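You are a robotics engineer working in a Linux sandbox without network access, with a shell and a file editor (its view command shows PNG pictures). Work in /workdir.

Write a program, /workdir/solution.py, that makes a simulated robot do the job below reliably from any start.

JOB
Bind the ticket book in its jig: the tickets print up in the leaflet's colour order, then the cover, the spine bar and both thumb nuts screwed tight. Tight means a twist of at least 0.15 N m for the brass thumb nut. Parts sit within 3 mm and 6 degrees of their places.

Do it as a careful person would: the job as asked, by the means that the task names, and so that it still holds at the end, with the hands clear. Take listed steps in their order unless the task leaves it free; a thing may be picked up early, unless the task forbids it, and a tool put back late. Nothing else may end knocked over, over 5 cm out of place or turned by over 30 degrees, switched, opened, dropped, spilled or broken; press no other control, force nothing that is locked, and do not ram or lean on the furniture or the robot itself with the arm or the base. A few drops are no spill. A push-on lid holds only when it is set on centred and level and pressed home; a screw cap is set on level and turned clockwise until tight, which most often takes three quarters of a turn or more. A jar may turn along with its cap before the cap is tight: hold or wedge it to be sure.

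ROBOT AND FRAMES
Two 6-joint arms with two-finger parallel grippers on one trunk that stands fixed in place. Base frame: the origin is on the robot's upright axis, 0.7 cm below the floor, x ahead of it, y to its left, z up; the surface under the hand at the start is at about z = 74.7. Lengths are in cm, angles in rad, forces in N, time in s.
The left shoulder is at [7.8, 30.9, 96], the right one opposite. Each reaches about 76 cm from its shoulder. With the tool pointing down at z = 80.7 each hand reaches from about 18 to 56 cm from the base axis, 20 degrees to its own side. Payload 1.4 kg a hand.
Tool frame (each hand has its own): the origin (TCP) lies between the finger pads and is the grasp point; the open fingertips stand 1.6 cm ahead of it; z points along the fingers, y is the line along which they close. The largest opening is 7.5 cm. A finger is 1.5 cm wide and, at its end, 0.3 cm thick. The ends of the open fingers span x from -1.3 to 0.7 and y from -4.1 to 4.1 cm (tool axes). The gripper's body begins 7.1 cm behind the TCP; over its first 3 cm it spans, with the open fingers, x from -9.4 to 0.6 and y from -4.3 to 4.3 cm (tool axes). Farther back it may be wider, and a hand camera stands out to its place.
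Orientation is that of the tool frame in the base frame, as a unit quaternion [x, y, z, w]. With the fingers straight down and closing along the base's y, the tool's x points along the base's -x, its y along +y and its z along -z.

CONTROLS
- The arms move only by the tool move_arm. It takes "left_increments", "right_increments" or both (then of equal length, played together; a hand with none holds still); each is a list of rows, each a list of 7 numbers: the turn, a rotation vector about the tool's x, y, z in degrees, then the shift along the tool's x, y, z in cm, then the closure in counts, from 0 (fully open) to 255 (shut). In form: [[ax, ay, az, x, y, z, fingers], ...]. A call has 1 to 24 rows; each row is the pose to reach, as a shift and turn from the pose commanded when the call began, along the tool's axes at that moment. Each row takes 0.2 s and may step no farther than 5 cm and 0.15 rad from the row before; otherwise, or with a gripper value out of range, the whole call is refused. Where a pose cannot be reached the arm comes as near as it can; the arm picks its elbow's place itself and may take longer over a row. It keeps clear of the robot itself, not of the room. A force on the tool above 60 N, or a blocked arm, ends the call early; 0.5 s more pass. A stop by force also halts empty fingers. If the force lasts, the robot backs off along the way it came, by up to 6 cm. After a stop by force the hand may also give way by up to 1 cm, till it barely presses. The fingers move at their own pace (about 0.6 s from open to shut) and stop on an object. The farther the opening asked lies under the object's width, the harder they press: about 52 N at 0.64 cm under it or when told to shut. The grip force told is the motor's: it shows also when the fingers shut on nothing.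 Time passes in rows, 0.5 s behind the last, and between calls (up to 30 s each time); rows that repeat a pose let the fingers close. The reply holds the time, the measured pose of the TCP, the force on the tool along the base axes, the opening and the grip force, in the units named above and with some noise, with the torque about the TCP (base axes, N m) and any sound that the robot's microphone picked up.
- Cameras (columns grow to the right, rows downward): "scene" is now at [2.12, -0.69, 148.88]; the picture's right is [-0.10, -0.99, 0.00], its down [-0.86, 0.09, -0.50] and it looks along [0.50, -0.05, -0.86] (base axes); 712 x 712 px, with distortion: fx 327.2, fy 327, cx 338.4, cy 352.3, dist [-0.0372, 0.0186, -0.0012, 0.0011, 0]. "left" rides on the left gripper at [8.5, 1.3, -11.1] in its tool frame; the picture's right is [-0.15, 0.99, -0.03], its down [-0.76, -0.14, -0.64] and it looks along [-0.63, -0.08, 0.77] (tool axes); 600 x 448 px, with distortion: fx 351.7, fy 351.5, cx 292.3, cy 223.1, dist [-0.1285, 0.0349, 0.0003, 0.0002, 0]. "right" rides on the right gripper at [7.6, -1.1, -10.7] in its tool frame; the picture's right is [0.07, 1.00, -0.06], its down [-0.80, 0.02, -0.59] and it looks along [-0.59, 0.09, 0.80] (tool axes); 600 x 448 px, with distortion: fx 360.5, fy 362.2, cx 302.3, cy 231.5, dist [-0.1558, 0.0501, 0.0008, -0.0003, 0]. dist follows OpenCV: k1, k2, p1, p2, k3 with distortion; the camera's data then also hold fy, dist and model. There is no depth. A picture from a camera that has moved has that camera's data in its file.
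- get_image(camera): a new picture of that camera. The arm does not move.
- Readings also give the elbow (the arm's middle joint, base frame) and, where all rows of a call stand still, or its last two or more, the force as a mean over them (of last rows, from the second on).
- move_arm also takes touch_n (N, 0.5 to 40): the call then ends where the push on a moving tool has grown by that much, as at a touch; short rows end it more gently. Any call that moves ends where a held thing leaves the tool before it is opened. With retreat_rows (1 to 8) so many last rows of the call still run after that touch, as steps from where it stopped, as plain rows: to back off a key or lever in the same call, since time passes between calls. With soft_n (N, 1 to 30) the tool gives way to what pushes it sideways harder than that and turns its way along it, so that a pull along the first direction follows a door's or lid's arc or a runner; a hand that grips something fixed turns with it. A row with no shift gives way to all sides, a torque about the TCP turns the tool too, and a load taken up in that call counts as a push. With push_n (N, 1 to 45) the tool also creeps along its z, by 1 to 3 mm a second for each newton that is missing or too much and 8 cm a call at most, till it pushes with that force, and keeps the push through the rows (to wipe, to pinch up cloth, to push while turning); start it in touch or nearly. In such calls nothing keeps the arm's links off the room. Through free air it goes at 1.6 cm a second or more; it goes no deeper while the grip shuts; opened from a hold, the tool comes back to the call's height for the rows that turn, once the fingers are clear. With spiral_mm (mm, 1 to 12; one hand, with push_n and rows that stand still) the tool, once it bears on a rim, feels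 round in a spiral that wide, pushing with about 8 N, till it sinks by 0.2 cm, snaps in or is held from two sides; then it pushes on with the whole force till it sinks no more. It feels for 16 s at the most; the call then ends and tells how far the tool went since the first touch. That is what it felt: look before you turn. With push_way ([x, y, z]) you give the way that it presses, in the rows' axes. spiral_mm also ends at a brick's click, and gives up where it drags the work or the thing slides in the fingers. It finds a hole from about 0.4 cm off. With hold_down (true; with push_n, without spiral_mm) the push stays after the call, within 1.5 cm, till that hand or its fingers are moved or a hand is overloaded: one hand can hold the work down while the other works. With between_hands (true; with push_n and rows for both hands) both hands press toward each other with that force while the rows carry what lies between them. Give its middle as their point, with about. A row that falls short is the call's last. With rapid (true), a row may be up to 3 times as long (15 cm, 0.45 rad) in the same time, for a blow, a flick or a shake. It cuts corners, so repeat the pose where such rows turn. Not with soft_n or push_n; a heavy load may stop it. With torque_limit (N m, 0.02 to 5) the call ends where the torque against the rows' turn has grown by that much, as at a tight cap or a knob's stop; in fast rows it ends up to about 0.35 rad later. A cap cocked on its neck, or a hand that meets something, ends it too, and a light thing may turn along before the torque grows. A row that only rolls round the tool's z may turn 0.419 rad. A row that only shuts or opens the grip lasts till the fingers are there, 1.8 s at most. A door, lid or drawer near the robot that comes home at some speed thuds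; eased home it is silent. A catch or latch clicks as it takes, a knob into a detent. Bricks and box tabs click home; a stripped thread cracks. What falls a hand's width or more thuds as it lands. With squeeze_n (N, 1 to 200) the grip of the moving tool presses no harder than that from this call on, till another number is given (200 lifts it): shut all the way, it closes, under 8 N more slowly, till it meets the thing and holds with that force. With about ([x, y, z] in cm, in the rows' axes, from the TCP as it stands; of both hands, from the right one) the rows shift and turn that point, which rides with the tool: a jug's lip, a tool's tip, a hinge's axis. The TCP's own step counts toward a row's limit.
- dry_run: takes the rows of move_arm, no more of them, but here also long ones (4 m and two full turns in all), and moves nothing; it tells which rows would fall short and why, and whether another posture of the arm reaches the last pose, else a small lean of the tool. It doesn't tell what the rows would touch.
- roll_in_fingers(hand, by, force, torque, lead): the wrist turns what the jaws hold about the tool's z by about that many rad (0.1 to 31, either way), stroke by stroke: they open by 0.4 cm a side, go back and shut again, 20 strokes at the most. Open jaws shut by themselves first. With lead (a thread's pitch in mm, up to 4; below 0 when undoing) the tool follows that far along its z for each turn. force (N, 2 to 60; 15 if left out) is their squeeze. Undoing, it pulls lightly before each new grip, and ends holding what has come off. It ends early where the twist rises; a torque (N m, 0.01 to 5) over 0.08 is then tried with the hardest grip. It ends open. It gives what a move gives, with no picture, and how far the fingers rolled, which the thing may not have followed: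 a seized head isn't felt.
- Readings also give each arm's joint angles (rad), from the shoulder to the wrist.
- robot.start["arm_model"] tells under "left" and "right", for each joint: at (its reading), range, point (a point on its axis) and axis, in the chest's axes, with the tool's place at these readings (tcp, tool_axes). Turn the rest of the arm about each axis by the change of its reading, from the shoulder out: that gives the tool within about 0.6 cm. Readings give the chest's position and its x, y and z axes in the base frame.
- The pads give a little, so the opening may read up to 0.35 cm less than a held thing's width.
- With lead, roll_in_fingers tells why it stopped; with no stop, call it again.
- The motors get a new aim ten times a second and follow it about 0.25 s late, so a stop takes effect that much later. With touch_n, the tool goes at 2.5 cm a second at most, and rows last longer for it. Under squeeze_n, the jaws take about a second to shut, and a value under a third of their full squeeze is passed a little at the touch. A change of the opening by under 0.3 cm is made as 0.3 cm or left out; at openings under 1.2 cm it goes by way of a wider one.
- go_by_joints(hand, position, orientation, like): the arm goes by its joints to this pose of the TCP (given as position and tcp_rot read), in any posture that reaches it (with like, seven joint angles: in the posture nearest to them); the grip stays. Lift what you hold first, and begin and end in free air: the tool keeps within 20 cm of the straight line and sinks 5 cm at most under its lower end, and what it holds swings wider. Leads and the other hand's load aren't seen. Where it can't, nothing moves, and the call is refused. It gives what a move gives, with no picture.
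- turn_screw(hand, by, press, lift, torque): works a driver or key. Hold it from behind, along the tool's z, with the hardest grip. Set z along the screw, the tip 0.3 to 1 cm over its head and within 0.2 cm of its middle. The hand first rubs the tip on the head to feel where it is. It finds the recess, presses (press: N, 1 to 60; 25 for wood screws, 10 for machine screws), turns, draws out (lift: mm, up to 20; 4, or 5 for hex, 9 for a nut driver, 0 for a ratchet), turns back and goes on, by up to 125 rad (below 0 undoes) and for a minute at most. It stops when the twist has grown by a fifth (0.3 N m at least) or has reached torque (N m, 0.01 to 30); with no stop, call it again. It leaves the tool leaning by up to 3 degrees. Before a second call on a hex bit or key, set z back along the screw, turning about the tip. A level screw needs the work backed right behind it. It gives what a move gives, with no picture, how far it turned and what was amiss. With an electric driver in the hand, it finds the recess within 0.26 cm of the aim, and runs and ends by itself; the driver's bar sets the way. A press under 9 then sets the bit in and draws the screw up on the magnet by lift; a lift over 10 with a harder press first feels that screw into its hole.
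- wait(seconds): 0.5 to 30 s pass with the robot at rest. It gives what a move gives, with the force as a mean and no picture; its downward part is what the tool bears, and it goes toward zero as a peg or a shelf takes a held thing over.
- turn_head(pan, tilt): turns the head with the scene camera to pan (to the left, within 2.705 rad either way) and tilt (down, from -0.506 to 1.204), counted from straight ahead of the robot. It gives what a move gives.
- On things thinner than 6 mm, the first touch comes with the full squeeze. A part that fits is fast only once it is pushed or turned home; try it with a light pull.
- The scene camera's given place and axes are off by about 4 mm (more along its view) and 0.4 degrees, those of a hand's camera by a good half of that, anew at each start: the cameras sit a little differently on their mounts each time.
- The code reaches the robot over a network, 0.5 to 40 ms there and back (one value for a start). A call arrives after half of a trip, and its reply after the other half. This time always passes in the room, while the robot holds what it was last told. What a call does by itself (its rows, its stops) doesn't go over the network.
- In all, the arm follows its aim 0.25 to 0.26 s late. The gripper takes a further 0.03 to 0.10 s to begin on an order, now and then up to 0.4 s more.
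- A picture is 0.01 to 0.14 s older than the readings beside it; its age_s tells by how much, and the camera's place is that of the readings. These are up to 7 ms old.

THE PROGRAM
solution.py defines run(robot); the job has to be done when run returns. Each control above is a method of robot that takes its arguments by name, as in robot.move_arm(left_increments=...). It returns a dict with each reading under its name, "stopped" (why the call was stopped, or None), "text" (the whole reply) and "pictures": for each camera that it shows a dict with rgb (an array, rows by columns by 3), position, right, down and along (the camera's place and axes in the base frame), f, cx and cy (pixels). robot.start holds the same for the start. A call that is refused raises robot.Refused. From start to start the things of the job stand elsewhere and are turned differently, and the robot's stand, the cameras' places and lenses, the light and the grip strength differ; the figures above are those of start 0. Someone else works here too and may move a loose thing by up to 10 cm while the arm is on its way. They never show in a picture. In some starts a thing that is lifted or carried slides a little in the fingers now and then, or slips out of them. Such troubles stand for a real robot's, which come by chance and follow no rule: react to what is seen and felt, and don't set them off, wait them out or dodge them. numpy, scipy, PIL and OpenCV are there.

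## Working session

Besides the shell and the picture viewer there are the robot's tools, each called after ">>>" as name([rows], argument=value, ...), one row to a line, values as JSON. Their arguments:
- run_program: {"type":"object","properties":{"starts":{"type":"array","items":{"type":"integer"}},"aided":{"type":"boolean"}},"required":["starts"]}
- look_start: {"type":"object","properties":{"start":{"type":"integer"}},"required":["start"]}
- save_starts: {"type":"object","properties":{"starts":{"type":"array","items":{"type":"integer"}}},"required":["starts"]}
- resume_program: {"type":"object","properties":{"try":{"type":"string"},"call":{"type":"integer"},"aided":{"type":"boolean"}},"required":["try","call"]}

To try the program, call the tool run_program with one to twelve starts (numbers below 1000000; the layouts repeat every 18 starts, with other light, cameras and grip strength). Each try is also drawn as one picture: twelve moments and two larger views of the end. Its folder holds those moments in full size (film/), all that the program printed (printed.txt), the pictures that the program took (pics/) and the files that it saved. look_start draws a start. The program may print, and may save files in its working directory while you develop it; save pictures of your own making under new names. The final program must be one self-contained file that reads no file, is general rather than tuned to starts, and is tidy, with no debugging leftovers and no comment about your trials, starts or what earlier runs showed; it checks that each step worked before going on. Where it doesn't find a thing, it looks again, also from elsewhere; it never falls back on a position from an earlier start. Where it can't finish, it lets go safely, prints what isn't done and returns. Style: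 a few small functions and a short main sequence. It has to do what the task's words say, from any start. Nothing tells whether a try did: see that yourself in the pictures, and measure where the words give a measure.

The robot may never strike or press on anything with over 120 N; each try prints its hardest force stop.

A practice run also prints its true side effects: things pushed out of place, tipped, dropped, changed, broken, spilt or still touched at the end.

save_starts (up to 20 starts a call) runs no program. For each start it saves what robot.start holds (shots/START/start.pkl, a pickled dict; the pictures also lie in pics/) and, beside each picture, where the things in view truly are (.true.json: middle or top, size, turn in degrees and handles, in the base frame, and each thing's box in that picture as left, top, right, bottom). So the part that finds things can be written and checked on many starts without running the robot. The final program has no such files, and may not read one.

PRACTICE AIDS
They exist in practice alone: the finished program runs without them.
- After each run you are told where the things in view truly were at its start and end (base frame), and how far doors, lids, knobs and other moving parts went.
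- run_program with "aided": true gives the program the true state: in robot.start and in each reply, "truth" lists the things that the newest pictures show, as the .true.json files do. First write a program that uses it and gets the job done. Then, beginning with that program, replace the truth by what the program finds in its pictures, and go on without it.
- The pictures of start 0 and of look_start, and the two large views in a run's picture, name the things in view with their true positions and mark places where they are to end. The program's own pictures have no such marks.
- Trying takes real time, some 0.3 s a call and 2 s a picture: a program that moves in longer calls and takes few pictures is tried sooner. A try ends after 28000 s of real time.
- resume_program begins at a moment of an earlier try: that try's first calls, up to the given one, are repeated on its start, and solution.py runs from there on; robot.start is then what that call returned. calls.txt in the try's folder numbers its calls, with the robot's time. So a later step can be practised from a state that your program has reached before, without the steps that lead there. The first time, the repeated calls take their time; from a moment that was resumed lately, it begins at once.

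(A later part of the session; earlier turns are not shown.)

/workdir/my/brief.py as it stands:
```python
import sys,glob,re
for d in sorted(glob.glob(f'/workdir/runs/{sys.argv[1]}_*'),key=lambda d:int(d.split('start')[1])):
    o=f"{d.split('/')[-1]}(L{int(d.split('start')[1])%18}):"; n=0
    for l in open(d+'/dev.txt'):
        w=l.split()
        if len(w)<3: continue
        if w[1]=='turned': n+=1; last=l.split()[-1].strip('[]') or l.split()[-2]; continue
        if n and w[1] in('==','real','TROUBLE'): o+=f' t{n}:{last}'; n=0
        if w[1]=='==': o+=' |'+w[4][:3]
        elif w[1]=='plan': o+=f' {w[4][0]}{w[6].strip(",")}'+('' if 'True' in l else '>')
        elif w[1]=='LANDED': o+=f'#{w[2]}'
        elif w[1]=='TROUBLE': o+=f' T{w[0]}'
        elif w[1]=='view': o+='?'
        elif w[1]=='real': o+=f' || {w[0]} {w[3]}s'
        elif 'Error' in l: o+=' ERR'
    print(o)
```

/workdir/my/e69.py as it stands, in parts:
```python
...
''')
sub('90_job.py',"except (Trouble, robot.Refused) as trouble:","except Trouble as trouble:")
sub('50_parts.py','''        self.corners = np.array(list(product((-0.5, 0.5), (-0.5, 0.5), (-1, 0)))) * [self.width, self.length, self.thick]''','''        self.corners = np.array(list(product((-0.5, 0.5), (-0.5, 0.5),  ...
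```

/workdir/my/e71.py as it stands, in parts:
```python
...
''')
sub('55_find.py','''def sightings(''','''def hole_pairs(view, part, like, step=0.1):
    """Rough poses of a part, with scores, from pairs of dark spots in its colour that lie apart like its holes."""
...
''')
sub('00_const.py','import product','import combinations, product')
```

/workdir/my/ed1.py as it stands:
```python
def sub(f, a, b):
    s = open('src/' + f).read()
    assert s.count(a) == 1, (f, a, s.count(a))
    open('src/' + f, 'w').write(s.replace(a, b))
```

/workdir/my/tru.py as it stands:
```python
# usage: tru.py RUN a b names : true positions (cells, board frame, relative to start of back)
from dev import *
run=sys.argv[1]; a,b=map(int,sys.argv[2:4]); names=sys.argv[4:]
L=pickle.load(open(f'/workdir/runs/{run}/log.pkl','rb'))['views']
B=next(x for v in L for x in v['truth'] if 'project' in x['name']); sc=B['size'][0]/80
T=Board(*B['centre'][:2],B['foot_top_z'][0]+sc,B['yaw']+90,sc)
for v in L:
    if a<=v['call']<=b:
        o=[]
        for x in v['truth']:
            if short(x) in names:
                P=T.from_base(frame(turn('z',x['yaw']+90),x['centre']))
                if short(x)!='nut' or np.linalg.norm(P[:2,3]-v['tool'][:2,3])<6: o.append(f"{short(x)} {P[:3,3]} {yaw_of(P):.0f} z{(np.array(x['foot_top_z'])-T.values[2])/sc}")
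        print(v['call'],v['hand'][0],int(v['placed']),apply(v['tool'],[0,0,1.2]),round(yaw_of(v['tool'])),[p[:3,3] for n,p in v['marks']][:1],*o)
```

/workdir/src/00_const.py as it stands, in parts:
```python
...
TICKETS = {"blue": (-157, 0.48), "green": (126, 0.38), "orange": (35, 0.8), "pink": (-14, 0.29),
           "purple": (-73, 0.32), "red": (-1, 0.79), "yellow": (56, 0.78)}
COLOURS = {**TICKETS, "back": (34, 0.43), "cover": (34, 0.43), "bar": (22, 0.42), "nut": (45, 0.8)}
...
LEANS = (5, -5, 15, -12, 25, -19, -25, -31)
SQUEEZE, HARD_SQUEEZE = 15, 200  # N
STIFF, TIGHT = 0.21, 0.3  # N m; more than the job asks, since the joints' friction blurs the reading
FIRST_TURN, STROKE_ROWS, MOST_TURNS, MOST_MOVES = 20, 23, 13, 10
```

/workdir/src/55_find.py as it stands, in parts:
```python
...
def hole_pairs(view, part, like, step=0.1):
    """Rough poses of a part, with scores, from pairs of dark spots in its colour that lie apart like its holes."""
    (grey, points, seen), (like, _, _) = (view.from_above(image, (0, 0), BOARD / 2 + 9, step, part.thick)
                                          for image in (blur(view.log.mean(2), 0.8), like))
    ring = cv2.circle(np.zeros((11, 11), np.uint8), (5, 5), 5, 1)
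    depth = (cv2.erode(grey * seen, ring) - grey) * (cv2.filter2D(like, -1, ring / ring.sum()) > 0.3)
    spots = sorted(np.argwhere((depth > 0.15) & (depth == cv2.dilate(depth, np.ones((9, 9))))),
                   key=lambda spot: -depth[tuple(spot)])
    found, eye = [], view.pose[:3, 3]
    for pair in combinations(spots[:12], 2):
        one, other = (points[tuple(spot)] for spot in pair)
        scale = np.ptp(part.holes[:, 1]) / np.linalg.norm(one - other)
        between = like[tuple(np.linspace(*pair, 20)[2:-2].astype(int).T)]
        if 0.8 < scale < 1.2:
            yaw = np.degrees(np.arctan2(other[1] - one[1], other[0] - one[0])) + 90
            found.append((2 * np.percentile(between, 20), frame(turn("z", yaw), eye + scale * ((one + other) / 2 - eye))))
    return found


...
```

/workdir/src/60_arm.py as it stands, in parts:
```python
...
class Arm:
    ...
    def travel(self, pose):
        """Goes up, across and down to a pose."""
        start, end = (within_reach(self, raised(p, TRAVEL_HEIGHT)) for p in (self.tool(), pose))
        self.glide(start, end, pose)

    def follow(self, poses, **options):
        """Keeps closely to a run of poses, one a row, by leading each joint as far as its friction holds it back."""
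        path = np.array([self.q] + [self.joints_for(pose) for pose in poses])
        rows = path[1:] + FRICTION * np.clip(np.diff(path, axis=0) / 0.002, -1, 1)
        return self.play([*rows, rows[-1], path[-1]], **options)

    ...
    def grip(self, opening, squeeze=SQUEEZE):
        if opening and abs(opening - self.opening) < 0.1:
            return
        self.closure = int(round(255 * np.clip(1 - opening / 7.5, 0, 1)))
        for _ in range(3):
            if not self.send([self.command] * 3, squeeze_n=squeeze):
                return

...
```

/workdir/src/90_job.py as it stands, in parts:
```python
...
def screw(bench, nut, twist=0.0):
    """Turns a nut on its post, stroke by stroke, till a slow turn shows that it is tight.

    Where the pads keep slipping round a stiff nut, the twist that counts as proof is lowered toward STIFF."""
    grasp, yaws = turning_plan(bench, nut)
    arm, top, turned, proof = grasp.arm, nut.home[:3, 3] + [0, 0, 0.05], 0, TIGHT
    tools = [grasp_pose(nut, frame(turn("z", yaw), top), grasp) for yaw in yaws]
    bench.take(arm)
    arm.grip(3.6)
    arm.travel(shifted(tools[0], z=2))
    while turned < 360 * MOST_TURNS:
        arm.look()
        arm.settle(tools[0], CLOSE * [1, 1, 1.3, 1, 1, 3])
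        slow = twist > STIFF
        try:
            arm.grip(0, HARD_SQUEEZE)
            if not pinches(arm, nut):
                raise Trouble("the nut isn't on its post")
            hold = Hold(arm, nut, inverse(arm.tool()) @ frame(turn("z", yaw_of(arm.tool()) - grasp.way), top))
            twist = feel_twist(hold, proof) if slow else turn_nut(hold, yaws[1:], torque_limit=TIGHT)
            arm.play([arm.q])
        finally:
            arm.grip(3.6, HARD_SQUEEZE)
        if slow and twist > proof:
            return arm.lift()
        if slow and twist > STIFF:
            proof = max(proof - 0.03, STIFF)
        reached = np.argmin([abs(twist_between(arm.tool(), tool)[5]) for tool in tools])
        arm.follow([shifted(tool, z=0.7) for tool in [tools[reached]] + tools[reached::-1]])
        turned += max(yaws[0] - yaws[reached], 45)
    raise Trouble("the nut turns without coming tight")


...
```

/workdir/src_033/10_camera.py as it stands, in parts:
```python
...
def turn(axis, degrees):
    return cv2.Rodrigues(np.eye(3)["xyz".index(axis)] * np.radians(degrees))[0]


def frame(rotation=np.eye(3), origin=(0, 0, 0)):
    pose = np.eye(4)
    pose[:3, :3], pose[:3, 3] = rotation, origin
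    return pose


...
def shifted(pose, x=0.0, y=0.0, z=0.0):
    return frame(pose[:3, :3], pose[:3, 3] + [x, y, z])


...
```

```bash
cd /workdir; cat src/50_parts.py; grep -n "TROUBLE" -B12 runs/034_start47/dev.txt | tail -60
```

```text
# ---------------------------------------------------------------- finding parts in pictures

class Part:
    """A part of the book. Its frame lies in the middle of its top face, y along it, x toward its holes."""

    def __init__(self, name, posts, level, beneath):
        self.name, self.kind, self.posts, self.level = name, name if name in SIZES else "ticket", posts, level
        self.width, self.length, self.thick, hole_x = SIZES[self.kind]
        self.is_card = self.kind in ("ticket", "cover")
        self.holes = posts - posts.mean(0) + [hole_x, 0, 0]
        self.home = frame(origin=[*(posts[0] - self.holes[0])[:2], level + self.thick])
        self.mouth = self.holes.mean(0) - [0, 0, self.thick]
        self.corners = np.array(list(product((-0.5, 0.5), (-0.5, 0.5), (-1, 0)))) * SIZES[self.kind][:3]
        self.beneath, self.pose, self.misses, self.failures = beneath, None, [], []
        along = np.linspace(-1, 1, 28) * (self.length / 2 - 0.4)
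        across = [x for x in np.linspace(-1, 1, 14) * (self.width / 2 - 0.3)
                  if self.kind != "ticket" or abs(x - NOTCH_X) > 0.75]
        rim = np.array([p for s in (1, -1) for p in [[s * self.width / 2, y, 0] for y in along]
                        + [[x, s * self.length / 2, 0] for x in across]])
        outward = np.trunc(rim / [self.width, self.length, 1] * 2.001)
        self.rim = np.concatenate([rim] + [hole + circle(16) * HOLE_RADIUS for hole in self.holes])
        self.outward = np.concatenate([outward] + [-circle(16)] * len(self.holes))
        self.on_hole = np.arange(len(self.rim)) >= len(rim)
        self.plain = np.array([[hole_x, y, 0] for y in along if abs(abs(y) - POSTS[1, 1]) > 0.6])

    def distance(self, points):
        """How far points, given in the part's frame, lie outside its outline."""
        if self.kind == "nut":
            return np.hypot(points[..., 0], points[..., 1]) - self.width / 2
        return np.maximum(abs(points[..., 0]) - self.width / 2, abs(points[..., 1]) - self.length / 2)

    def twins(self, pose):
        """The poses that come to the same for this part."""
        step = 360 if self.is_card else 10 if self.kind == "nut" and tilt_of(pose) < 1 else 180
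        faces = [pose] + [pose @ frame(turn("x", 180), (0, 0, -self.thick))] * int(tilt_of(pose) > 60)
        return [face @ frame(turn("z", angle)) for face in faces for angle in range(0, 360, step)]


def circle(count):
    angles = np.linspace(0, 2 * np.pi, count, endpoint=False)
    return np.c_[np.cos(angles), np.sin(angles), 0 * angles]


def describe_colour(relative):
    """Hue (degrees), saturation and brightness of log colours taken relative to a grey."""
    a, b = relative @ np.array([2, -1, -1]) / 6 ** 0.5, relative @ np.array([0, 1, -1]) / 2 ** 0.5
    return np.stack([np.degrees(np.arctan2(b, a)), np.hypot(a, b), relative.mean(-1)], -1)


def colour_gap(colours, wanted):
    hue = (colours[..., 0] - wanted[0] + 180) % 360 - 180
    saturation = np.log((colours[..., 1] + 0.02) / wanted[1])
    return np.hypot(hue / (8 + 2.5 / wanted[1]), saturation / 0.45)


def silhouette(view, part, pose):
    """The points of a part's outline as this camera sees it, and how sharply each can be told."""
    eye = apply(inverse(pose), view.pose[:3, 3])
    foot = part.rim - [0, 0, part.thick]
    side = np.linalg.norm(np.cross(unit(part.rim - eye), unit(foot - eye)), axis=1) * view.lens[0, 0]
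    side *= np.maximum((unit((eye - part.rim) * [1, 1, 0]) * part.outward).sum(1), 0) * ~part.on_hole
    if part.thick > 0.5:
        return np.where(side[:, None] > 0, foot, part.rim), np.where(side > 0, 0.5, 1.0)
    return part.rim, 1 / (1 + (side / 1.5) ** 2)


def same_surface(colours, own):
    """How like a part's own colour these are (all as logs); a sheen on it, or the lack of one, is allowed for."""
    gaps = [np.linalg.norm(chroma(colours - own), axis=-1)]
    for sheen in (-0.15, 0.2, 0.4):
        off = colours - np.log(np.maximum(np.exp(own) * (1 - sheen) + 263 * sheen, 8))
        gaps.append(np.hypot(np.linalg.norm(chroma(off), axis=-1), 0.6 * off.mean(-1)))
    return 1 / (1 + (np.min(gaps[:4 if own.max() > np.log(200) else 1], 0) / 0.12) ** 2)


def shades_of(view, part, pose):
    """The colour that a part shows, and its darker or lighter shades where the light on it is patchy."""
    pixels = view.project(apply(pose, part.plain))
    colours = sample(view.log, pixels[view.sees(pixels)] if view.sees(pixels).any() else pixels)
    shades = np.percentile(colours, (50, 18, 82), axis=0)
    hue, saturation, _ = describe_colour(shades - view.board_colour).T
    kindred = (np.cos(np.radians(hue - hue[0])) > 0.92) & (saturation > 0.5 * saturation[0])
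    return [shades[0], *shades[kindred & (same_surface(shades, shades[0]) < 0.7)]]


def find_edges(view, part, pose, points, reach):
    """Looks across each outline point for the place where the part's colour ends."""
    pixels = view.project(apply(pose, points))
    along = unit(view.project(apply(pose, points + 0.01 * np.cross(part.outward, [0, 0, 1]))) - pixels)
    normals = np.c_[along[:, 1], -along[:, 0]]
    steps = np.arange(-reach - 3, reach + 8.1, 0.5)
    lines = pixels[:, None] + steps[:, None] * normals[:, None]
    profile = np.mean([sample(view.rgb, lines + shift * along[:, None]) for shift in (-1, 0, 1)], 0)
    off = np.log(profile + 8)
    alike = np.max([same_surface(off, shade) for shade in shades_of(view, part, pose)], 0)
    change = np.linalg.norm(profile[:, 4:] - profile[:, :-4], axis=2)
    if part.thick > 0.5:
        tint_change = 150 * np.linalg.norm(chroma(off[:, 4:] - off[:, :-4]), axis=2)
        change = np.where(part.on_hole[:, None], change, np.hypot(0.3 * change, tint_change))
    # A printed line has the same colour on both sides; an edge has not.
    differs = ramp(np.linalg.norm(off[:, 22:] - off[:, :-22], axis=2), 0.03, 0.25)
    ends = np.where(part.on_hole[:, None], 1.0, (1.2 - np.maximum(alike[:, 12:-10], alike[:, 22:])) * (differs + 0.1))
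    merit = np.sqrt(change[:, 4:-14]) * alike[:, 1:-21] * ends / (1 + 0.5 * (steps[6:-16] / reach) ** 2)
    window = merit.argmax(1)[:, None] + np.arange(9)
    peak = np.take_along_axis(change, window, 1)
    mass = np.maximum(peak - 0.6 * peak.max(1, keepdims=True), 1e-6)
    found = pixels + normals * ((steps[2:-2][window] * mass).sum(1) / mass.sum(1))[:, None]
    inside, ends = (np.take_along_axis(values, window[:, :1], 1)[:, 0] for values in (alike, ends))
    clear = ramp(peak.max(1), 5, 16) * ramp(inside, 0.05, 0.3) * ramp(ends, 0.15, 0.5)
    return found, normals, view.sees(pixels, 4), clear


def fit_part(view, part, guess, freedom, reaches=(9, 5, 3, 2)):
    """Fits a part's pose to a picture. `freedom` bounds each shift and turn along the part's own axes.

    Gives the pose and, for each outline point, 1 where it lies on an edge, 0 where not, NaN where hidden."""
    state, spread = np.zeros(7), np.r_[freedom, 0.3]

    def posed(values):
        return guess @ nudged(np.eye(4), values[:6])

    for reach in reaches:
        points, sharp = silhouette(view, part, posed(state))
        found, normals, seen, clear = find_edges(view, part, posed(state), points, reach)

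        def misfit(values):
            return ((view.project(apply(posed(values), points)) - found) * normals).sum(1) + values[6]

        slopes = np.array([misfit(state + 1e-4 * e) - misfit(state) for e in np.eye(7)]).T * 1e4
        for width in (reach, reach / 2, reach / 3, reach / 4):
            error = misfit(state)
            weight = seen * clear * sharp / (1 + (error / width) ** 2)
            state += np.linalg.lstsq(np.r_[slopes * weight[:, None], np.diag(1 / spread)],
                                     -np.r_[error * weight, state / spread], rcond=None)[0]
    view.fit = dict(found=found, error=misfit(state), weight=weight, bias=state[6])  # DEV
    return posed(state), np.where(seen, (abs(misfit(state)) * sharp < 1.0) & (clear > 0.3), np.nan)


def support(agreement):
    """The share of the visible outline points that lie on an edge; small where few are visible."""
    return np.nansum(agreement) / max(np.isfinite(agreement).sum(), 0.35 * len(agreement))
61-[337]   LANDED 0 [0. 0. 0.]
62-[338]   lowered 1.69 (4.97 -0.02 2.61 yaw -0.2 tilt 0.3) [4.5, -0.3, 0.9]
63-[342]   seated? (5.09 -0.03 2.11 yaw -0.0 tilt 0.4) 0.89 home (5.00 0.00 2.10 yaw -0.0 tilt 0.0)
64-[342] == STEP 5 purple t 376.3 413.6 real 527
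65-[348]   sighted purple (7.75 30.50 0.70 yaw 170.0 tilt 0.0)
66-[348] plan purple 5.6 left (90, 15, 0, -10, 0) from (7.49 30.64 1.00 yaw 166.5 tilt 0.0) to (-7.00 0.00 0.20 yaw 120.0 tilt 0.0)
67-[367]   gripped 5.41 [-0.06  0.05 -0.06 -0.05 -0.02  0.14]
68-[368]     held (7.39 30.70 1.00 yaw 166.1 tilt 0.0) 1.0 moved [-0.09  0.25  0.    0.   -0.   -0.37] 5.41
69-[375]   set down (-7.16 -0.10 0.92 yaw 119.9 tilt 0.4) for (-7.00 0.00 0.94 yaw 120.0 tilt 0.0)
70-[385]   sighted purple (-7.25 0.00 0.70 yaw 120.0 tilt 0.0)
71-[385] plan purple 0.2 right (-90, 5, 0, 0, 0) from (-7.21 0.01 0.20 yaw 119.1 tilt 0.0) to True
72-[389]   measured purple [0.5  0.6  0.55 0.46 0.62 0.33 0.41 0.36 0.32 0.44] (-6.91 -0.36 0.03 yaw -61.8 tilt 6.1) 0
73:[389] TROUBLE the purple doesn't lie as it did
--
131-[660]     held (-0.13 9.55 1.00 yaw -50.0 tilt 0.0) 0.95 moved [ 0.03 -0.04 -0.01  0.    0.    0.  ] 1.59
132-[673]     aim 2 [ 0.09  0.01  0.34  0.33 -0.07 -0.3 ] [0.03 0.02 0.  ]
133-[675]     depth 0.18 (6.87 -3.61 4.99 yaw -60.3 tilt 0.4) [-10.5, -2.4, -0.7]
134-[676]   turned (6.92 -3.54 5.01 yaw -79.5 tilt 0.2) 1.59 [-0.2, -0.9, 0.8] 0.07
135-[676]   LANDED 0 [0. 0. 0.]
136-[689]   turned (6.68 -3.58 4.87 yaw -150.0 tilt 0.5) 1.59 [-10.8, -5.0, -1.1] 0.03
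137-[700]   turned (6.80 -3.53 4.73 yaw -150.3 tilt 0.6) 1.61 [-8.8, -3.9, -0.4] 0.07
138-[713]   turned (6.90 -3.42 4.64 yaw -150.0 tilt 0.5) 1.66 [-2.7, -2.3, 0.7] 0.07
139-[722]   turned (6.76 -3.44 4.78 yaw -150.1 tilt 0.6) 1.56 [-10.3, -4.9, -0.5] 0.07
140-[733]   turned (6.84 -3.49 4.58 yaw -150.1 tilt 0.6) 1.62 [-6.5, -2.9, 0.1] 0.06
141-[742]   resync [ -4.43  21.28  -2.35  66.83 -22.61  -1.25]
142-[752]   UNSETTLED [-0.9  -0.88 -1.14 -1.86  2.5  -0.31]
143:[754] TROUBLE the nut isn't on its post
```

```bash
cd /workdir; cat src/70_bench.py; sed -n 1,166p src/80_plan.py
```

```text
# ---------------------------------------------------------------- the workplace

class Bench:
    """The robot at its work: both arms, the board, the leaflet, the latest overview and what is held."""

    def __init__(self, robot):
        self.robot = robot
        self.overview = self.order = self.leaflet = self.hold = None
        self.board = find_board(View(robot.start["pictures"]["scene"])) or Board(45, 0, BOARD_HEIGHT, 0, 1)
        self.arms = [Arm(robot, hand, self.board) for hand in ("left", "right")]

    def take(self, arm):
        """Parks every arm but this one."""
        for other in self.arms:
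            if other is not arm:
                park(other)

    def look(self):
        """A picture of the whole board, with the hands out of the way."""
        self.take(None)
        self.overview = View(self.robot.get_image(camera="scene")["pictures"]["scene"])
        return self.place_overview()

    def place_overview(self):
        self.overview.pose = self.board.from_base(self.overview.read)
        self.overview.bare, self.overview.board_colour = board_pixels(self.overview)
        return self.overview

    def get_ready(self):
        """Finds the board, reads the leaflet and calibrates the arms."""
        for head in (None, (0, 0.9), (0.3, 0.75), (-0.3, 0.75)):
            if head:
                self.robot.turn_head(pan=head[0], tilt=head[1])
            board = find_board(self.look())
            leaflet = board and read_leaflet(self.overview, board)
            if leaflet:
                break
        else:
            raise Trouble("the board and its leaflet can't be made out")
        self.board, (self.order, self.leaflet) = board, leaflet
        for arm in self.arms:
            arm.board = board
        calibrate(self.arms, [survey(arm, self.place_overview()) for arm in self.arms])

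    def leaflet_gap(self, points):
        """How many cm points lie in front of the leaflet, or beside it."""
        local = apply(inverse(self.leaflet) @ self.board.pose, points * self.board.cell)
        return np.maximum(-local[..., 0], abs(local[..., 1]) - 24)

    def strain(self, arm, pose, hand=HAND):
        """A cost of a tool pose: 0 where it is easy, infinite where it is out of reach or the hand would touch."""
        points = apply(pose, hand / arm.board.cell)
        over_jig = np.all(abs(points[:, :2] - POSTS.mean(0)[:2]) < [6, 9], axis=1)
        in_base = apply(arm.board.pose, points * arm.board.cell)
        gaps = np.r_[points[:, 2] - np.where(over_jig, POSTS[0, 2] + 1, JIG_WALL + 0.5),
                     in_base[:, 0] - np.where(in_base[:, 2] > 88, 12, 16), self.leaflet_gap(points) - 1.5,
                     arm.side * (in_base[:, 1] - parking_place(arm.board, -arm.side)[1]) - 14]
        q, reach = backward(arm.side, arm.board.to_base(pose))
        q = q - arm.offsets
        room = min(gaps.min(), reach - 0.3, 10 * np.min(q - JOINT_RANGE[0]), 10 * np.min(JOINT_RANGE[1] - q))
        return np.inf if room < 0.05 else 8 * max(1 - room, 0) ** 3 + 0.1 * abs(q[5])


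def bearing(arm, place):
    """The yaw at which the hand's camera faces away from the arm's shoulder."""
    way = place - arm.board.from_base(frame(origin=ARM_BASE * [1, arm.side, 1]))[:3, 3]
    return np.degrees(np.arctan2(way[1], way[0]))


def scout(bench, place, aside=0.0, distance=21.0):
    """A hand camera's view of a place, from as nearly above as the nearer arm can get."""
    arm = bench.arms[int(bench.board.to_base(frame(origin=place))[1, 3] < 0)]
    camera = arm.camera_in_tool()
    aim = frame(origin=-apply(camera, distance * unit(np.array([0, -0.2, 1]))))
    poses = [raised(hand_pose(place, bearing(arm, place), lean, aside) @ aim, TRAVEL_HEIGHT)
             for lean in (22, 30, 10, 0, -10, -20)]
    pose = next((p for p in poses if bench.strain(arm, p) < 1), poses[-1])
    bench.take(arm)
    arm.grip(7.5)
    arm.travel(within_reach(arm, pose))
    return arm.look()


def measure(view, part, guess, least=0.95):
    """The pose of a part that should be lying near a guess, or None."""
    if part.kind == "nut":
        pose, score = fit_nut([view], guess, (1.2, 1.2, 0, 0, 0), (13, 13, 1, 1, 1))
        dev("  nut measured", pose[:3, 3], round(score, 2))  # DEV
        return pose if score > 0.4 else None
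    pose = recognise(view, part, guess, least)
    if pose is None or view.fits[0].max() < 1.5: dev("  measured", part.name, view.fits[0], dev_pose(view.fits[1]), pose is not None or getattr(view, "colours", 0))  # DEV
    dev_mark(part, view.fits[1] if pose is None else pose)  # DEV
    return pose


def measure_nut(bench, view, guess):
    """A nut's pose from two views, which also tell its height and whether it lies flat; or None."""
    views = [view, scout(bench, guess[:3, 3], aside=28, distance=19)]
    guess = shifted(guess, z=0.3)
    flat, flat_score = fit_nut(views, guess, (1.2, 1.2, 2, 0, 0), (13, 13, 13, 1, 1), hole=0.25)
    free, free_score = fit_nut(views, flat @ frame(turn("x", 45), [0, -0.35, -0.15]), (0.6, 0.6, 0.75, 45, 165),
                               (7, 7, 7, 5, 12), hole=0.25)
    dev("  nut flat", flat[:3, 3], round(flat_score, 2), "free", dev_pose(free), round(free_score, 2))  # DEV
    if max(flat_score, free_score) < 0.72:
        return None
    sunk = floor_under(flat[:3, 3]) + 1 - flat[2, 3]
    return shifted(flat, z=sunk * (abs(sunk) < 0.4)) if flat_score > free_score - 0.06 else free


def find(bench, part):
    """Looks for a part where it last was, where the overview suggests it, and then all over the board.

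    A place where the fingers have twice shut on nothing is passed over till all others are searched."""
    def sighted(view, heights=(0.7,) if part.kind == "nut" else (0.7, part.level + 0.8), least=0.3):
        return [pose for pose in sightings(view, part, heights, least) if bench.leaflet_gap(pose[:3, 3]) > 1.5
                and sum(np.linalg.norm((pose - miss)[:2, 3]) < 2 for miss in part.misses) < 2]

    def places():
        if part.pose is not None:
            yield part.pose[:3, 3], 0
        likely = [pose[:3, 3] for pose in sighted(bench.look(), (0.7,), 0.12)[:4]]
        yield from [*product(likely[:1], (0, -25)), *product(likely[1:], (0,))]
        for y, x in product((0, 17, 34, -17, -34), (-12, 0, 13)):
            yield np.array([x, y, 0.0]), 0

    for place, aside in places():
        view = scout(bench, place, aside)
        for guess in sighted(view)[:2]:
            if np.linalg.norm(guess[:2, 3] - place[:2]) > 5:
                view, place = scout(bench, guess[:3, 3]), guess[:3, 3]
                guess = min(sighted(view) or [guess], key=lambda pose: np.linalg.norm(pose[:3, 3] - place))
            dev("  sighted", part.name, dev_pose(guess))  # DEV
            part.pose = (measure_nut(bench, view, guess) if part.kind == "nut"
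                         else measure(view, part, guess, 1.12 if part.is_card else 0.95))
            if part.pose is not None:
                return view
    part.misses.clear()
    raise Trouble(f"the {part.name} is nowhere to be seen")


# ---------------------------------------------------------------- choosing a hand and a grasp

# A grasp closes across a part's width, `shift` from its middle, with the camera toward one end (`way`).
# For a far part the jaws may be askew and tipped outward.
Grasp = namedtuple("Grasp", "arm way lean shift skew tip", defaults=(0, 0, 0))
Move = namedtuple("Move", "cost grasp start goal final")


def opening_for(part, grasp):
    """How wide the jaws open to take a part, in cm."""
    skew = np.radians(abs(grasp.skew))
    return min(part.width * grasp.arm.board.cell / np.cos(skew) + 1.2 * np.tan(skew) + (1.1 if grasp.tip else 1.9), 7.5)


def fingertips(arm, tool, opening):
    return apply(tool, np.concatenate([outline[3:6] for outline in finger_outline(opening)]) / arm.board.cell)


def grip_depth(part, pose, grasp):
    """How far the fingertips go below the middle of a part; farthest for a card that has air under its edges."""
    edges = apply(pose, [[side * part.width / 2, grasp.shift, -part.thick / 2] for side in (1, -1)])
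    below = part.thick / 2 - 0.22
    if part.is_card:
        below = np.ptp(edges[:, 2]) / 2 + (0.6 if edges[:, 2].min() < RAIL_TOP + 0.2 else 0.1)
    return min(below + 0.02 * abs(grasp.tip), edges[:, 2].mean() - floor_under(edges).max() - 0.12)


def grasp_pose(part, pose, grasp):
    """The tool pose that takes a part."""
    centre, depth = apply(pose, [0, grasp.shift, -part.thick / 2]), grip_depth(part, pose, grasp)
    across = np.degrees(np.arctan2(pose[1, 0], pose[0, 0]))
    tool = hand_pose((0, 0, 0), across + grasp.way + grasp.skew, grasp.lean, grasp.tip)
    tips = fingertips(grasp.arm, tool, opening_for(part, grasp))
    pad = apply(tool, [-0.011 * grasp.lean - 0.1, 0, FINGER[3, 2] / grasp.arm.board.cell - 0.7 * depth])
    return shifted(tool, *(centre - [pad[0], pad[1], depth + tips[:, 2].min()]))


def gripped(part, pose, grasp):
    """The part's pose in the tool's frame, once the jaws have closed on it; askew, they turn a narrow part."""
    pivot, turned = frame(origin=(0, grasp.shift, 0)), frame(turn("z", 0 if part.is_card else grasp.skew))
    return inverse(grasp_pose(part, pose, grasp)) @ pose @ pivot @ turned @ inverse(pivot)


def clutter(view, points):
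    """The share of the points that don't show bare board behind them."""
    pixels = view.project(points)
    return np.mean(np.where(view.sees(pixels), 1 - sample(view.bare, pixels), 0.3))


def behind_book(part, pose, eye):
    """Whether the book, as high as it is by now, hides a small part from a camera."""
    sight = np.linspace(apply(pose, part.mouth), eye, 30)
    over_book = np.all(abs(sight[:, :2] - JIG) < np.array(SIZES["cover"][:2]) / 2 + 0.4, axis=1)
    return not part.is_card and not over_book[0] and np.any(over_book & (sight[:, 2] < part.level + 0.3))


def meets_post(arm, tool, opening):
    """Whether a post would be under or between the open fingers."""
    x, y, z = apply(inverse(tool), POSTS).T * arm.board.cell
    back = np.interp(z, FINGER[:4, 2], FINGER[:4, 0])
    return np.any((back - 0.7 < x) & (x < 1.2) & (abs(y) < opening / 2 + 0.7) & (z < 2))


def take_cost(bench, part, pose, grasp, view=None):
    """The cost of taking a part with a grasp, and which of its twin poses that is for."""
    options = []
    for twin in part.twins(pose):
        tool = grasp_pose(part, twin, grasp)
        cost = bench.strain(grasp.arm, tool) + abs(grasp.skew) / 12 + abs(grasp.tip) / 3
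        if view is not None and cost < np.inf:
            beside = apply(twin, [[side * (part.width / 2 + gap), grasp.shift + y, 0]
                                  for side in (1, -1) for gap in (0.6, 1.0, 1.4) for y in (-1, -0.5, 0, 0.5, 1)])
            cost += 6 * clutter(view, beside) + 12 * (floor_under(beside).max() > apply(twin, part.mouth / 2)[2])
            cost += 15 * behind_book(part, twin, (tool @ grasp.arm.camera_in_tool())[:3, 3])
            cost += 10 * meets_post(grasp.arm, tool, opening_for(part, grasp))
            cost += 3 * sum(np.all(abs(twist_between(tool, failed)) < 5 * ROUGH) for failed in part.failures)
        options.append((cost, twin))
    return min(options, key=first)


def finish(bench, part, arm, held):
    """The cost of bringing a held part onto the posts, and the part's pose as it meets them.

    Where the arm is too short for a level part, the part goes on with its near edge hanging a little."""
    options = []
    for hang in {"nut": (0,), "bar": (0, 2, 4, 6)}.get(part.kind, (0, 2, 4, 6, 8, 10, 13)):
        pose = frame(turn("y", -hang), part.posts.mean(0)) @ frame(origin=-part.mouth)
        for twin in part.twins(pose):
            ends = [twin, twin @ frame(turn("z", -FIRST_TURN))] if part.kind == "nut" else [twin]
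            strain = max(bench.strain(arm, shifted(end, z=0.3) @ inverse(held)) for end in ends)
            options.append(((hang / 3) ** 1.5 + strain, twin))
    return min(options, key=first)


def lay_down(bench, part, arm, held, spot):
    """The cost of laying a held part down on a spot, as level as the hand can, and the part's pose then."""
    options = []
    for twin, tilt in product(part.twins(spot), (0, 12, -12, 25, -25, 38, -38)):
        if not options or tilt ** 2 / 60 < min(cost for cost, _ in options):
            pose = twin @ frame(turn("x", tilt))
            tips = fingertips(arm, pose @ inverse(held), part.width + 1)
            rise = max(spot[2, 3] - part.thick - apply(pose, part.corners)[:, 2].min(), 0.1 - tips[:, 2].min())
            pose = shifted(pose, z=rise + 0.08)
            options.append((tilt ** 2 / 60 + bench.strain(arm, pose @ inverse(held)), pose))
    return min(options, key=first)


def stopovers(bench, part):
    """Poses in which a part can be laid down to be gripped anew, each with a cost."""
    options = []
    if part.is_card and abs(part.pose[2, 3] - RAIL_TOP - part.thick) < 0.01:
        options += [(2 + abs(yaw) / 30, frame(turn("z", half + yaw), part.pose[:3, 3]))
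                    for half in (0, 180) for yaw in range(-24, 25, 8)]
    xs, ys = (np.linspace(-1, 1, count) * (size / 2 + 1.3) for count, size in ((7, part.width), (13, part.length)))
    footprint = np.array([[x, y, 0.3] for x in xs for y in ys])
    spots = []
    for x, y, yaw in product(range(-13, -1, 2), range(-12, 13, 3), (0,) if part.kind == "nut" else range(0, 180, 30)):
        pose = frame(turn("z", yaw), (x, y, part.thick))
        points = apply(pose, footprint)
        others = points[part.distance(apply(inverse(part.pose), points)) > 1] if part.pose[2, 3] < 0.9 else points
        spots.append((4 + 60 * clutter(bench.overview, others) + np.hypot(x + 6, y) / 15, pose))
    for cost, pose in sorted(spots, key=lambda spot: spot[0])[:12 if part.kind == "nut" else 40]:
        options += [(cost, pose @ frame(turn("z", half))) for half in ((0, 180) if part.is_card else (0,))]
    return sorted(options, key=first)


def best_move(bench, part, view, grasps, plain):
    """The cheapest move with one of these grasps: onto the posts, or to a stopover for a plain grasp."""
    def finish_cost(pose, grasp):
        cost, _ = finish(bench, part, grasp.arm, gripped(part, pose, grasp))
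        return cost + ((grasp.lean - 5) / 22) ** 2 + abs(grasp.shift) / 2.5

    finishes = {grasp: finish_cost(frame(origin=(0, 20, 1)), grasp) for grasp in plain}
    takes = {grasp: take_cost(bench, part, part.pose, grasp, view) for grasp in grasps}
    crooked = np.inf if tilt_of(part.pose) > 4 or in_jig(part.pose[:3, 3]) else 0
    best = min((Move(cost + finishes.get(grasp, np.inf) + crooked, grasp, start, None, True)
                for grasp, (cost, start) in takes.items()), key=first)
    firsts = sorted(((cost + ((grasp.lean - 5) / 35) ** 2 + abs(grasp.shift) / 4, grasp, start)
                     for grasp, (cost, start) in takes.items()), key=first)
    for cost, spot in stopovers(bench, part):
        if cost + firsts[0][0] + min(finishes.values()) >= best.cost:
            break
        cost += min(take_cost(bench, part, spot, grasp)[0] + rest for grasp, rest in finishes.items() if rest < np.inf)
        for take, grasp, start in firsts:
            if cost + take < best.cost:
                give, _ = lay_down(bench, part, grasp.arm, gripped(part, start, grasp), spot)
                best = min(best, Move(cost + take + give, grasp, start, spot, False), key=first)
    return best


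def plan(bench, part, view):
    """The best next move for a part; far-reaching grasps are weighed only where no plain one will do."""
    is_nut, ways = part.kind == "nut", (90, -90) if part.is_card else (90,)
    plain = [Grasp(*choice) for choice in product(bench.arms, ways, LEANS, (0,) if is_nut else (0, 1.6, -1.6))]
    move = best_move(bench, part, view, plain, plain)
    if move.cost > 12:
        shifts, skews = ((0,), (0,)) if is_nut else ((0, 2.5, -2.5), (0, 10, -10, 20, -20, 30, -30))
        tips = (0, 4, -4) if part.is_card else range(-12, 13, 2) if is_nut else range(-15, 16, 5)
        far = [Grasp(*choice) for choice in product(bench.arms, ways, (15, 25, 29, -31, -38), shifts, skews, tips)]
        move = best_move(bench, part, view, plain + far, plain)
    dev("plan", part.name, round(move.cost, 1), move.grasp.arm.hand, move.grasp[1:], "from", dev_pose(move.start), "to", move.final or dev_pose(move.goal))  # DEV
    return move
```

```bash
cd /workdir; sed -n 728,746p runs/034_start47/calls.txt | cut -c1-260; cd my; python3 tru.py 034_start47 676 760 nut back | cut -c1-260
```

```text
728 904.3 s move_arm
729 905.2 s move_arm
730 906.0 s go_by_joints
731 906.9 s move_arm
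732 908.3 s move_arm
733 913.6 s move_arm
734 914.4 s move_arm
735 915.7 s move_arm
736 921.3 s move_arm
737 922.2 s move_arm
738 923.0 s go_by_joints
739 923.0 s get_image
740 924.9 s move_arm
741 925.7 s go_by_joints
742 927.2 s move_arm
743 928.0 s go_by_joints
744 928.8 s go_by_joints
745 930.5 s move_arm
746 931.3 s go_by_joints
683 r 1 [ 6.85 -3.41  7.19] 104 [] nut [ 6.89 -3.61  4.42] -58 z[3.91 4.93] back [5.03 0.03 2.48] 0 z[0.74 4.22]
694 r 1 [ 7.37 -3.16  5.4 ] 104 [] nut [ 6.99 -3.6   4.42] 137 z[3.91 4.93] back [ 5.04 -0.07  2.48] 1 z[0.74 4.22]
705 r 1 [ 6.96 -3.41  5.45] 104 [] nut [ 6.99 -3.6   4.42] -28 z[3.91 4.93] back [5.03 0.03 2.48] 1 z[0.74 4.22]
718 r 1 [ 6.96 -3.36  5.4 ] 104 [] nut [ 6.99 -3.6   4.32] 168 z[3.81 4.83] back [5.03 0.03 2.48] 0 z[0.74 4.22]
727 r 1 [ 7.02 -3.32  5.65] 104 [] nut [ 6.98 -3.5   4.32] 4 z[3.81 4.83] back [5.03 0.03 2.48] 1 z[0.74 4.22]
739 r 1 [ 7.84 -2.11  6.11] 105 [] nut [ 5.15 -3.66  5.55] -162 z[4.63 6.47] back [ 4.11 -0.05  3.09] 0 z[0.43 5.85]
```

```bash
cd /workdir; cat > my/e72.py <<'EOF'
from ed1 import sub
sub('90_job.py','''    arm.grip(3.6)
    arm.travel(shifted(tools[0], z=2))''','''    arm.grip(AROUND_NUT)
    arm.travel(shifted(tools[0], z=2))''')
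sub('90_job.py','arm.grip(3.6, HARD_SQUEEZE)','arm.grip(AROUND_NUT, HARD_SQUEEZE)')
sub('90_job.py','''arm.follow([shifted(tool, z=0.7) for tool in [tools[reached]] + tools[reached::-1]])''',
'''arm.follow([shifted(tools[reached], z=z) for z in (0.6, 1.2, 1.8)]
                   + [shifted(tool, z=1.8) for tool in tools[reached::-1]])''')
sub('00_const.py','''SQUEEZE, HARD_SQUEEZE = 15, 200  # N
''','''AROUND_NUT = 4.2  # cm; the opening between two strokes
SQUEEZE, HARD_SQUEEZE = 15, 200  # N
''')
sub('00_const.py','"yellow": (56, 0.78)','"yellow": (54, 0.78)')
sub('55_find.py','''            found.append((2 * np.percentile(between, 20), frame(turn("z", yaw), eye + scale * ((one + other) / 2 - eye))))
''','''            middle = eye + scale * ((one + other) / 2 - eye)
            found.append((2 * np.percentile(between, 20), frame(turn("z", yaw), middle)))
''')
EOF
PYTHONPATH=my python3 my/e72.py; grep -n "most" my/devlib.py my/devtail.py; my/final.sh; my/exp.sh "most=5"
```

```text
my/devlib.py:59:    if DEV["troubles"] >= DEV.get("most", 6): raise SystemError("dev stop: troubles")
1727 solution.py
```

>>> run_program(starts=[44,47,53], aided=true)

```text
start 44: the program ran to its end; ended at 1333 s after 1008 calls; force stops 0; side effects: none; picture: runs/035_start44/film.png
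truly, at the start (base frame, cm): red gift ticket middle [48.6, 31.8, 74.9], turned -104.0 degrees; orange gift ticket middle [37.5, 15.4, 74.9], turned -110.0 degrees; yellow gift ticket middle [36.4, 30.9, 74.9], turned -73.0 degrees; green gift ticket middle [51.3, -15.2, 74.9], turned -72.0 degrees; blue gift ticket middle [39.6, -15.9, 74.9], turned -101.0 degrees; purple gift ticket middle [49.9, 16.9, 74.9], turned 99.0 degrees; pink gift ticket middle [40.2, -31.4, 74.9], turned 73.0 degrees; ticket book cover middle [51.8, -30.9, 74.9], turned -91.0 degrees; spine bar middle [27.3, 6.0, 74.4], turned -47.0 degrees; brass thumb nut middle [29.4, 21.9, 74.5], turned -158.0 degrees; brass thumb nut middle [56.5, -13.0, 74.5], turned 50.0 degrees; grey project board middle [43.0, 0.1, 74.3], turned -87.0 degrees; ticket book back middle [48.0, 0.3, 76.5], turned -87.0 degrees
truly, at the end (base frame, cm): red gift ticket middle [48.0, 0.3, 75.1], turned -87.0 degrees; orange gift ticket middle [48.0, 0.3, 75.3], turned -87.0 degrees; yellow gift ticket middle [47.9, 0.4, 75.5], turned -88.0 degrees; green gift ticket middle [47.9, 0.3, 75.7], turned -88.0 degrees; blue gift ticket middle [47.9, 0.3, 75.9], turned -88.0 degrees; purple gift ticket middle [47.9, 0.4, 76.1], turned -88.0 degrees; pink gift ticket middle [47.9, 0.3, 76.3], turned -88.0 degrees; ticket book cover middle [48.0, 0.4, 76.6], turned -88.0 degrees; spine bar middle [49.8, 0.4, 77.1], turned -88.0 degrees; brass thumb nut middle [49.7, 4.0, 78.0], turned 87.0 degrees; brass thumb nut middle [50.0, -3.2, 78.0], turned 54.0 degrees

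start 47: the program ran to its end; ended at 1659 s after 1186 calls; force stops 0; side effects: none; picture: runs/035_start47/film.png
truly, at the start (base frame, cm): red gift ticket middle [43.1, -40.1, 75.9], turned -116.0 degrees; orange gift ticket middle [44.5, -26.2, 75.9], turned 85.0 degrees; yellow gift ticket middle [55.5, -26.7, 75.9], turned 85.0 degrees; green gift ticket middle [48.0, 19.9, 75.9], turned -81.0 degrees; blue gift ticket middle [46.6, 5.9, 75.9], turned 79.0 degrees; purple gift ticket middle [59.5, 18.7, 75.9], turned 72.0 degrees; pink gift ticket middle [54.5, -41.4, 75.9], turned 113.0 degrees; ticket book cover middle [58.6, 4.7, 76.0], turned 87.0 degrees; spine bar middle [36.7, -23.6, 75.4], turned 84.0 degrees; brass thumb nut middle [50.4, -1.2, 75.5], turned -125.0 degrees; brass thumb nut middle [65.6, -6.2, 75.5], turned -76.0 degrees; grey project board middle [49.9, -10.5, 75.3], turned -95.0 degrees; ticket book back middle [54.8, -10.9, 77.5], turned -95.0 degrees
truly, at the end (base frame, cm): red gift ticket middle [54.8, -11.0, 76.2], turned -95.0 degrees; orange gift ticket middle [54.8, -10.9, 76.4], turned -95.0 degrees; yellow gift ticket middle [54.8, -10.9, 76.5], turned -95.0 degrees; green gift ticket middle [54.8, -10.9, 76.7], turned -95.0 degrees; blue gift ticket middle [54.8, -10.9, 76.9], turned -95.0 degrees; purple gift ticket middle [54.8, -11.0, 77.1], turned -95.0 degrees; pink gift ticket middle [54.8, -10.9, 77.3], turned -95.0 degrees; ticket book cover middle [54.8, -11.0, 77.5], turned -95.0 degrees; spine bar middle [56.6, -11.1, 78.0], turned -95.0 degrees; brass thumb nut middle [56.3, -14.6, 78.9], turned 3.0 degrees; brass thumb nut middle [56.9, -7.6, 78.9], turned 26.0 degrees

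start 53: the program ran to its end; ended at 1516 s after 1149 calls; force stops 0; side effects: none; picture: runs/035_start53/film.png
truly, at the start (base frame, cm): red gift ticket middle [37.7, -7.2, 75.7], turned -103.0 degrees; orange gift ticket middle [36.5, -21.8, 75.7], turned 95.0 degrees; yellow gift ticket middle [40.1, 24.0, 75.7], turned 89.0 degrees; green gift ticket middle [49.6, -8.4, 75.7], turned 85.0 degrees; blue gift ticket middle [52.2, 23.4, 75.7], turned 99.0 degrees; purple gift ticket middle [48.6, -23.4, 75.7], turned -98.0 degrees; pink gift ticket middle [53.3, 38.3, 75.7], turned 65.0 degrees; ticket book cover middle [41.5, 39.1, 75.8], turned -89.0 degrees; spine bar middle [28.4, 8.3, 75.3], turned -103.0 degrees; brass thumb nut middle [54.0, 15.1, 75.3], turned 17.0 degrees; brass thumb nut middle [28.7, -22.2, 75.3], turned 159.0 degrees; grey project board middle [43.7, 8.0, 75.1], turned -94.0 degrees; ticket book back middle [48.6, 7.6, 77.3], turned -94.0 degrees
truly, at the end (base frame, cm): red gift ticket middle [48.6, 7.5, 76.0], turned -94.0 degrees; orange gift ticket middle [48.6, 7.6, 76.2], turned -95.0 degrees; yellow gift ticket middle [48.6, 7.6, 76.4], turned -95.0 degrees; green gift ticket middle [48.6, 7.7, 76.6], turned -95.0 degrees; blue gift ticket middle [48.6, 7.7, 76.7], turned -95.0 degrees; purple gift ticket middle [48.6, 7.6, 76.9], turned -95.0 degrees; pink gift ticket middle [48.6, 7.6, 77.1], turned -95.0 degrees; ticket book cover middle [48.6, 7.6, 77.3], turned -94.0 degrees; spine bar middle [50.5, 7.5, 77.9], turned 85.0 degrees; brass thumb nut middle [50.7, 11.0, 78.7], turned -141.0 degrees; brass thumb nut middle [50.2, 3.9, 78.7], turned 32.0 degrees
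```

```bash
cd /workdir; python3 my/brief.py 035; cat runs/035_*/printed.txt | cut -c1-200 | head -20; grep -h "UNSETTLED\|resync\|REFUSED" runs/035_*/dev.txt | head -20
```

```text
035_start44(L8): |red l-12#0 |ora l-12#0 |yel l-12#0 |gre r15#0 |blu r-12#0 |pur l5> l-12#0 |pin r15#0 |cov r15#0 |bar r15#0 |nut r-19#0 t17:0.39 |nut l5#0 t18:0.35 || [1008] 2897s
035_start47(L11): |red r5#0 |ora r5#0 |yel r5#0 |gre l-19>?? l5> r5#0 |blu l5> r15#0 |pur l15> r5#0 |pin r-12#0 |cov l-38> r5#0 |bar r5#0 |nut r-12#0 t17:0.34 |nut l5 r-31#0 t22:0.32 || [1186] 3529s
035_start53(L17): |red l-5#0 |ora r-25#0 |yel l5#0 |gre r-5> l5#0 |blu l5#0 |pur r-31#0 |pin l5#0 |cov l5#0 |bar l5#0 |nut r-25#0 t35:0.39 |nut? l-12#0 t21:0.41 || [1149] 3978s
[18]   resync [  2.64  46.5  -60.18  38.56   9.93 -12.4 ]
[920]   UNSETTLED [ 0.14  0.17  0.38 -0.49 -0.71 -0.54]
[931]   UNSETTLED [ 0.06  0.1   0.11 -0.45 -0.15 -0.57]
[1037]   UNSETTLED [-0.3  -0.17 -0.6  -0.22  0.73  0.18]
[563]   UNSETTLED [ 0.7   0.34  0.11  0.59 -1.5   0.33]
[574]   UNSETTLED [ 0.67  0.33  0.08  0.5  -1.47  0.35]
```

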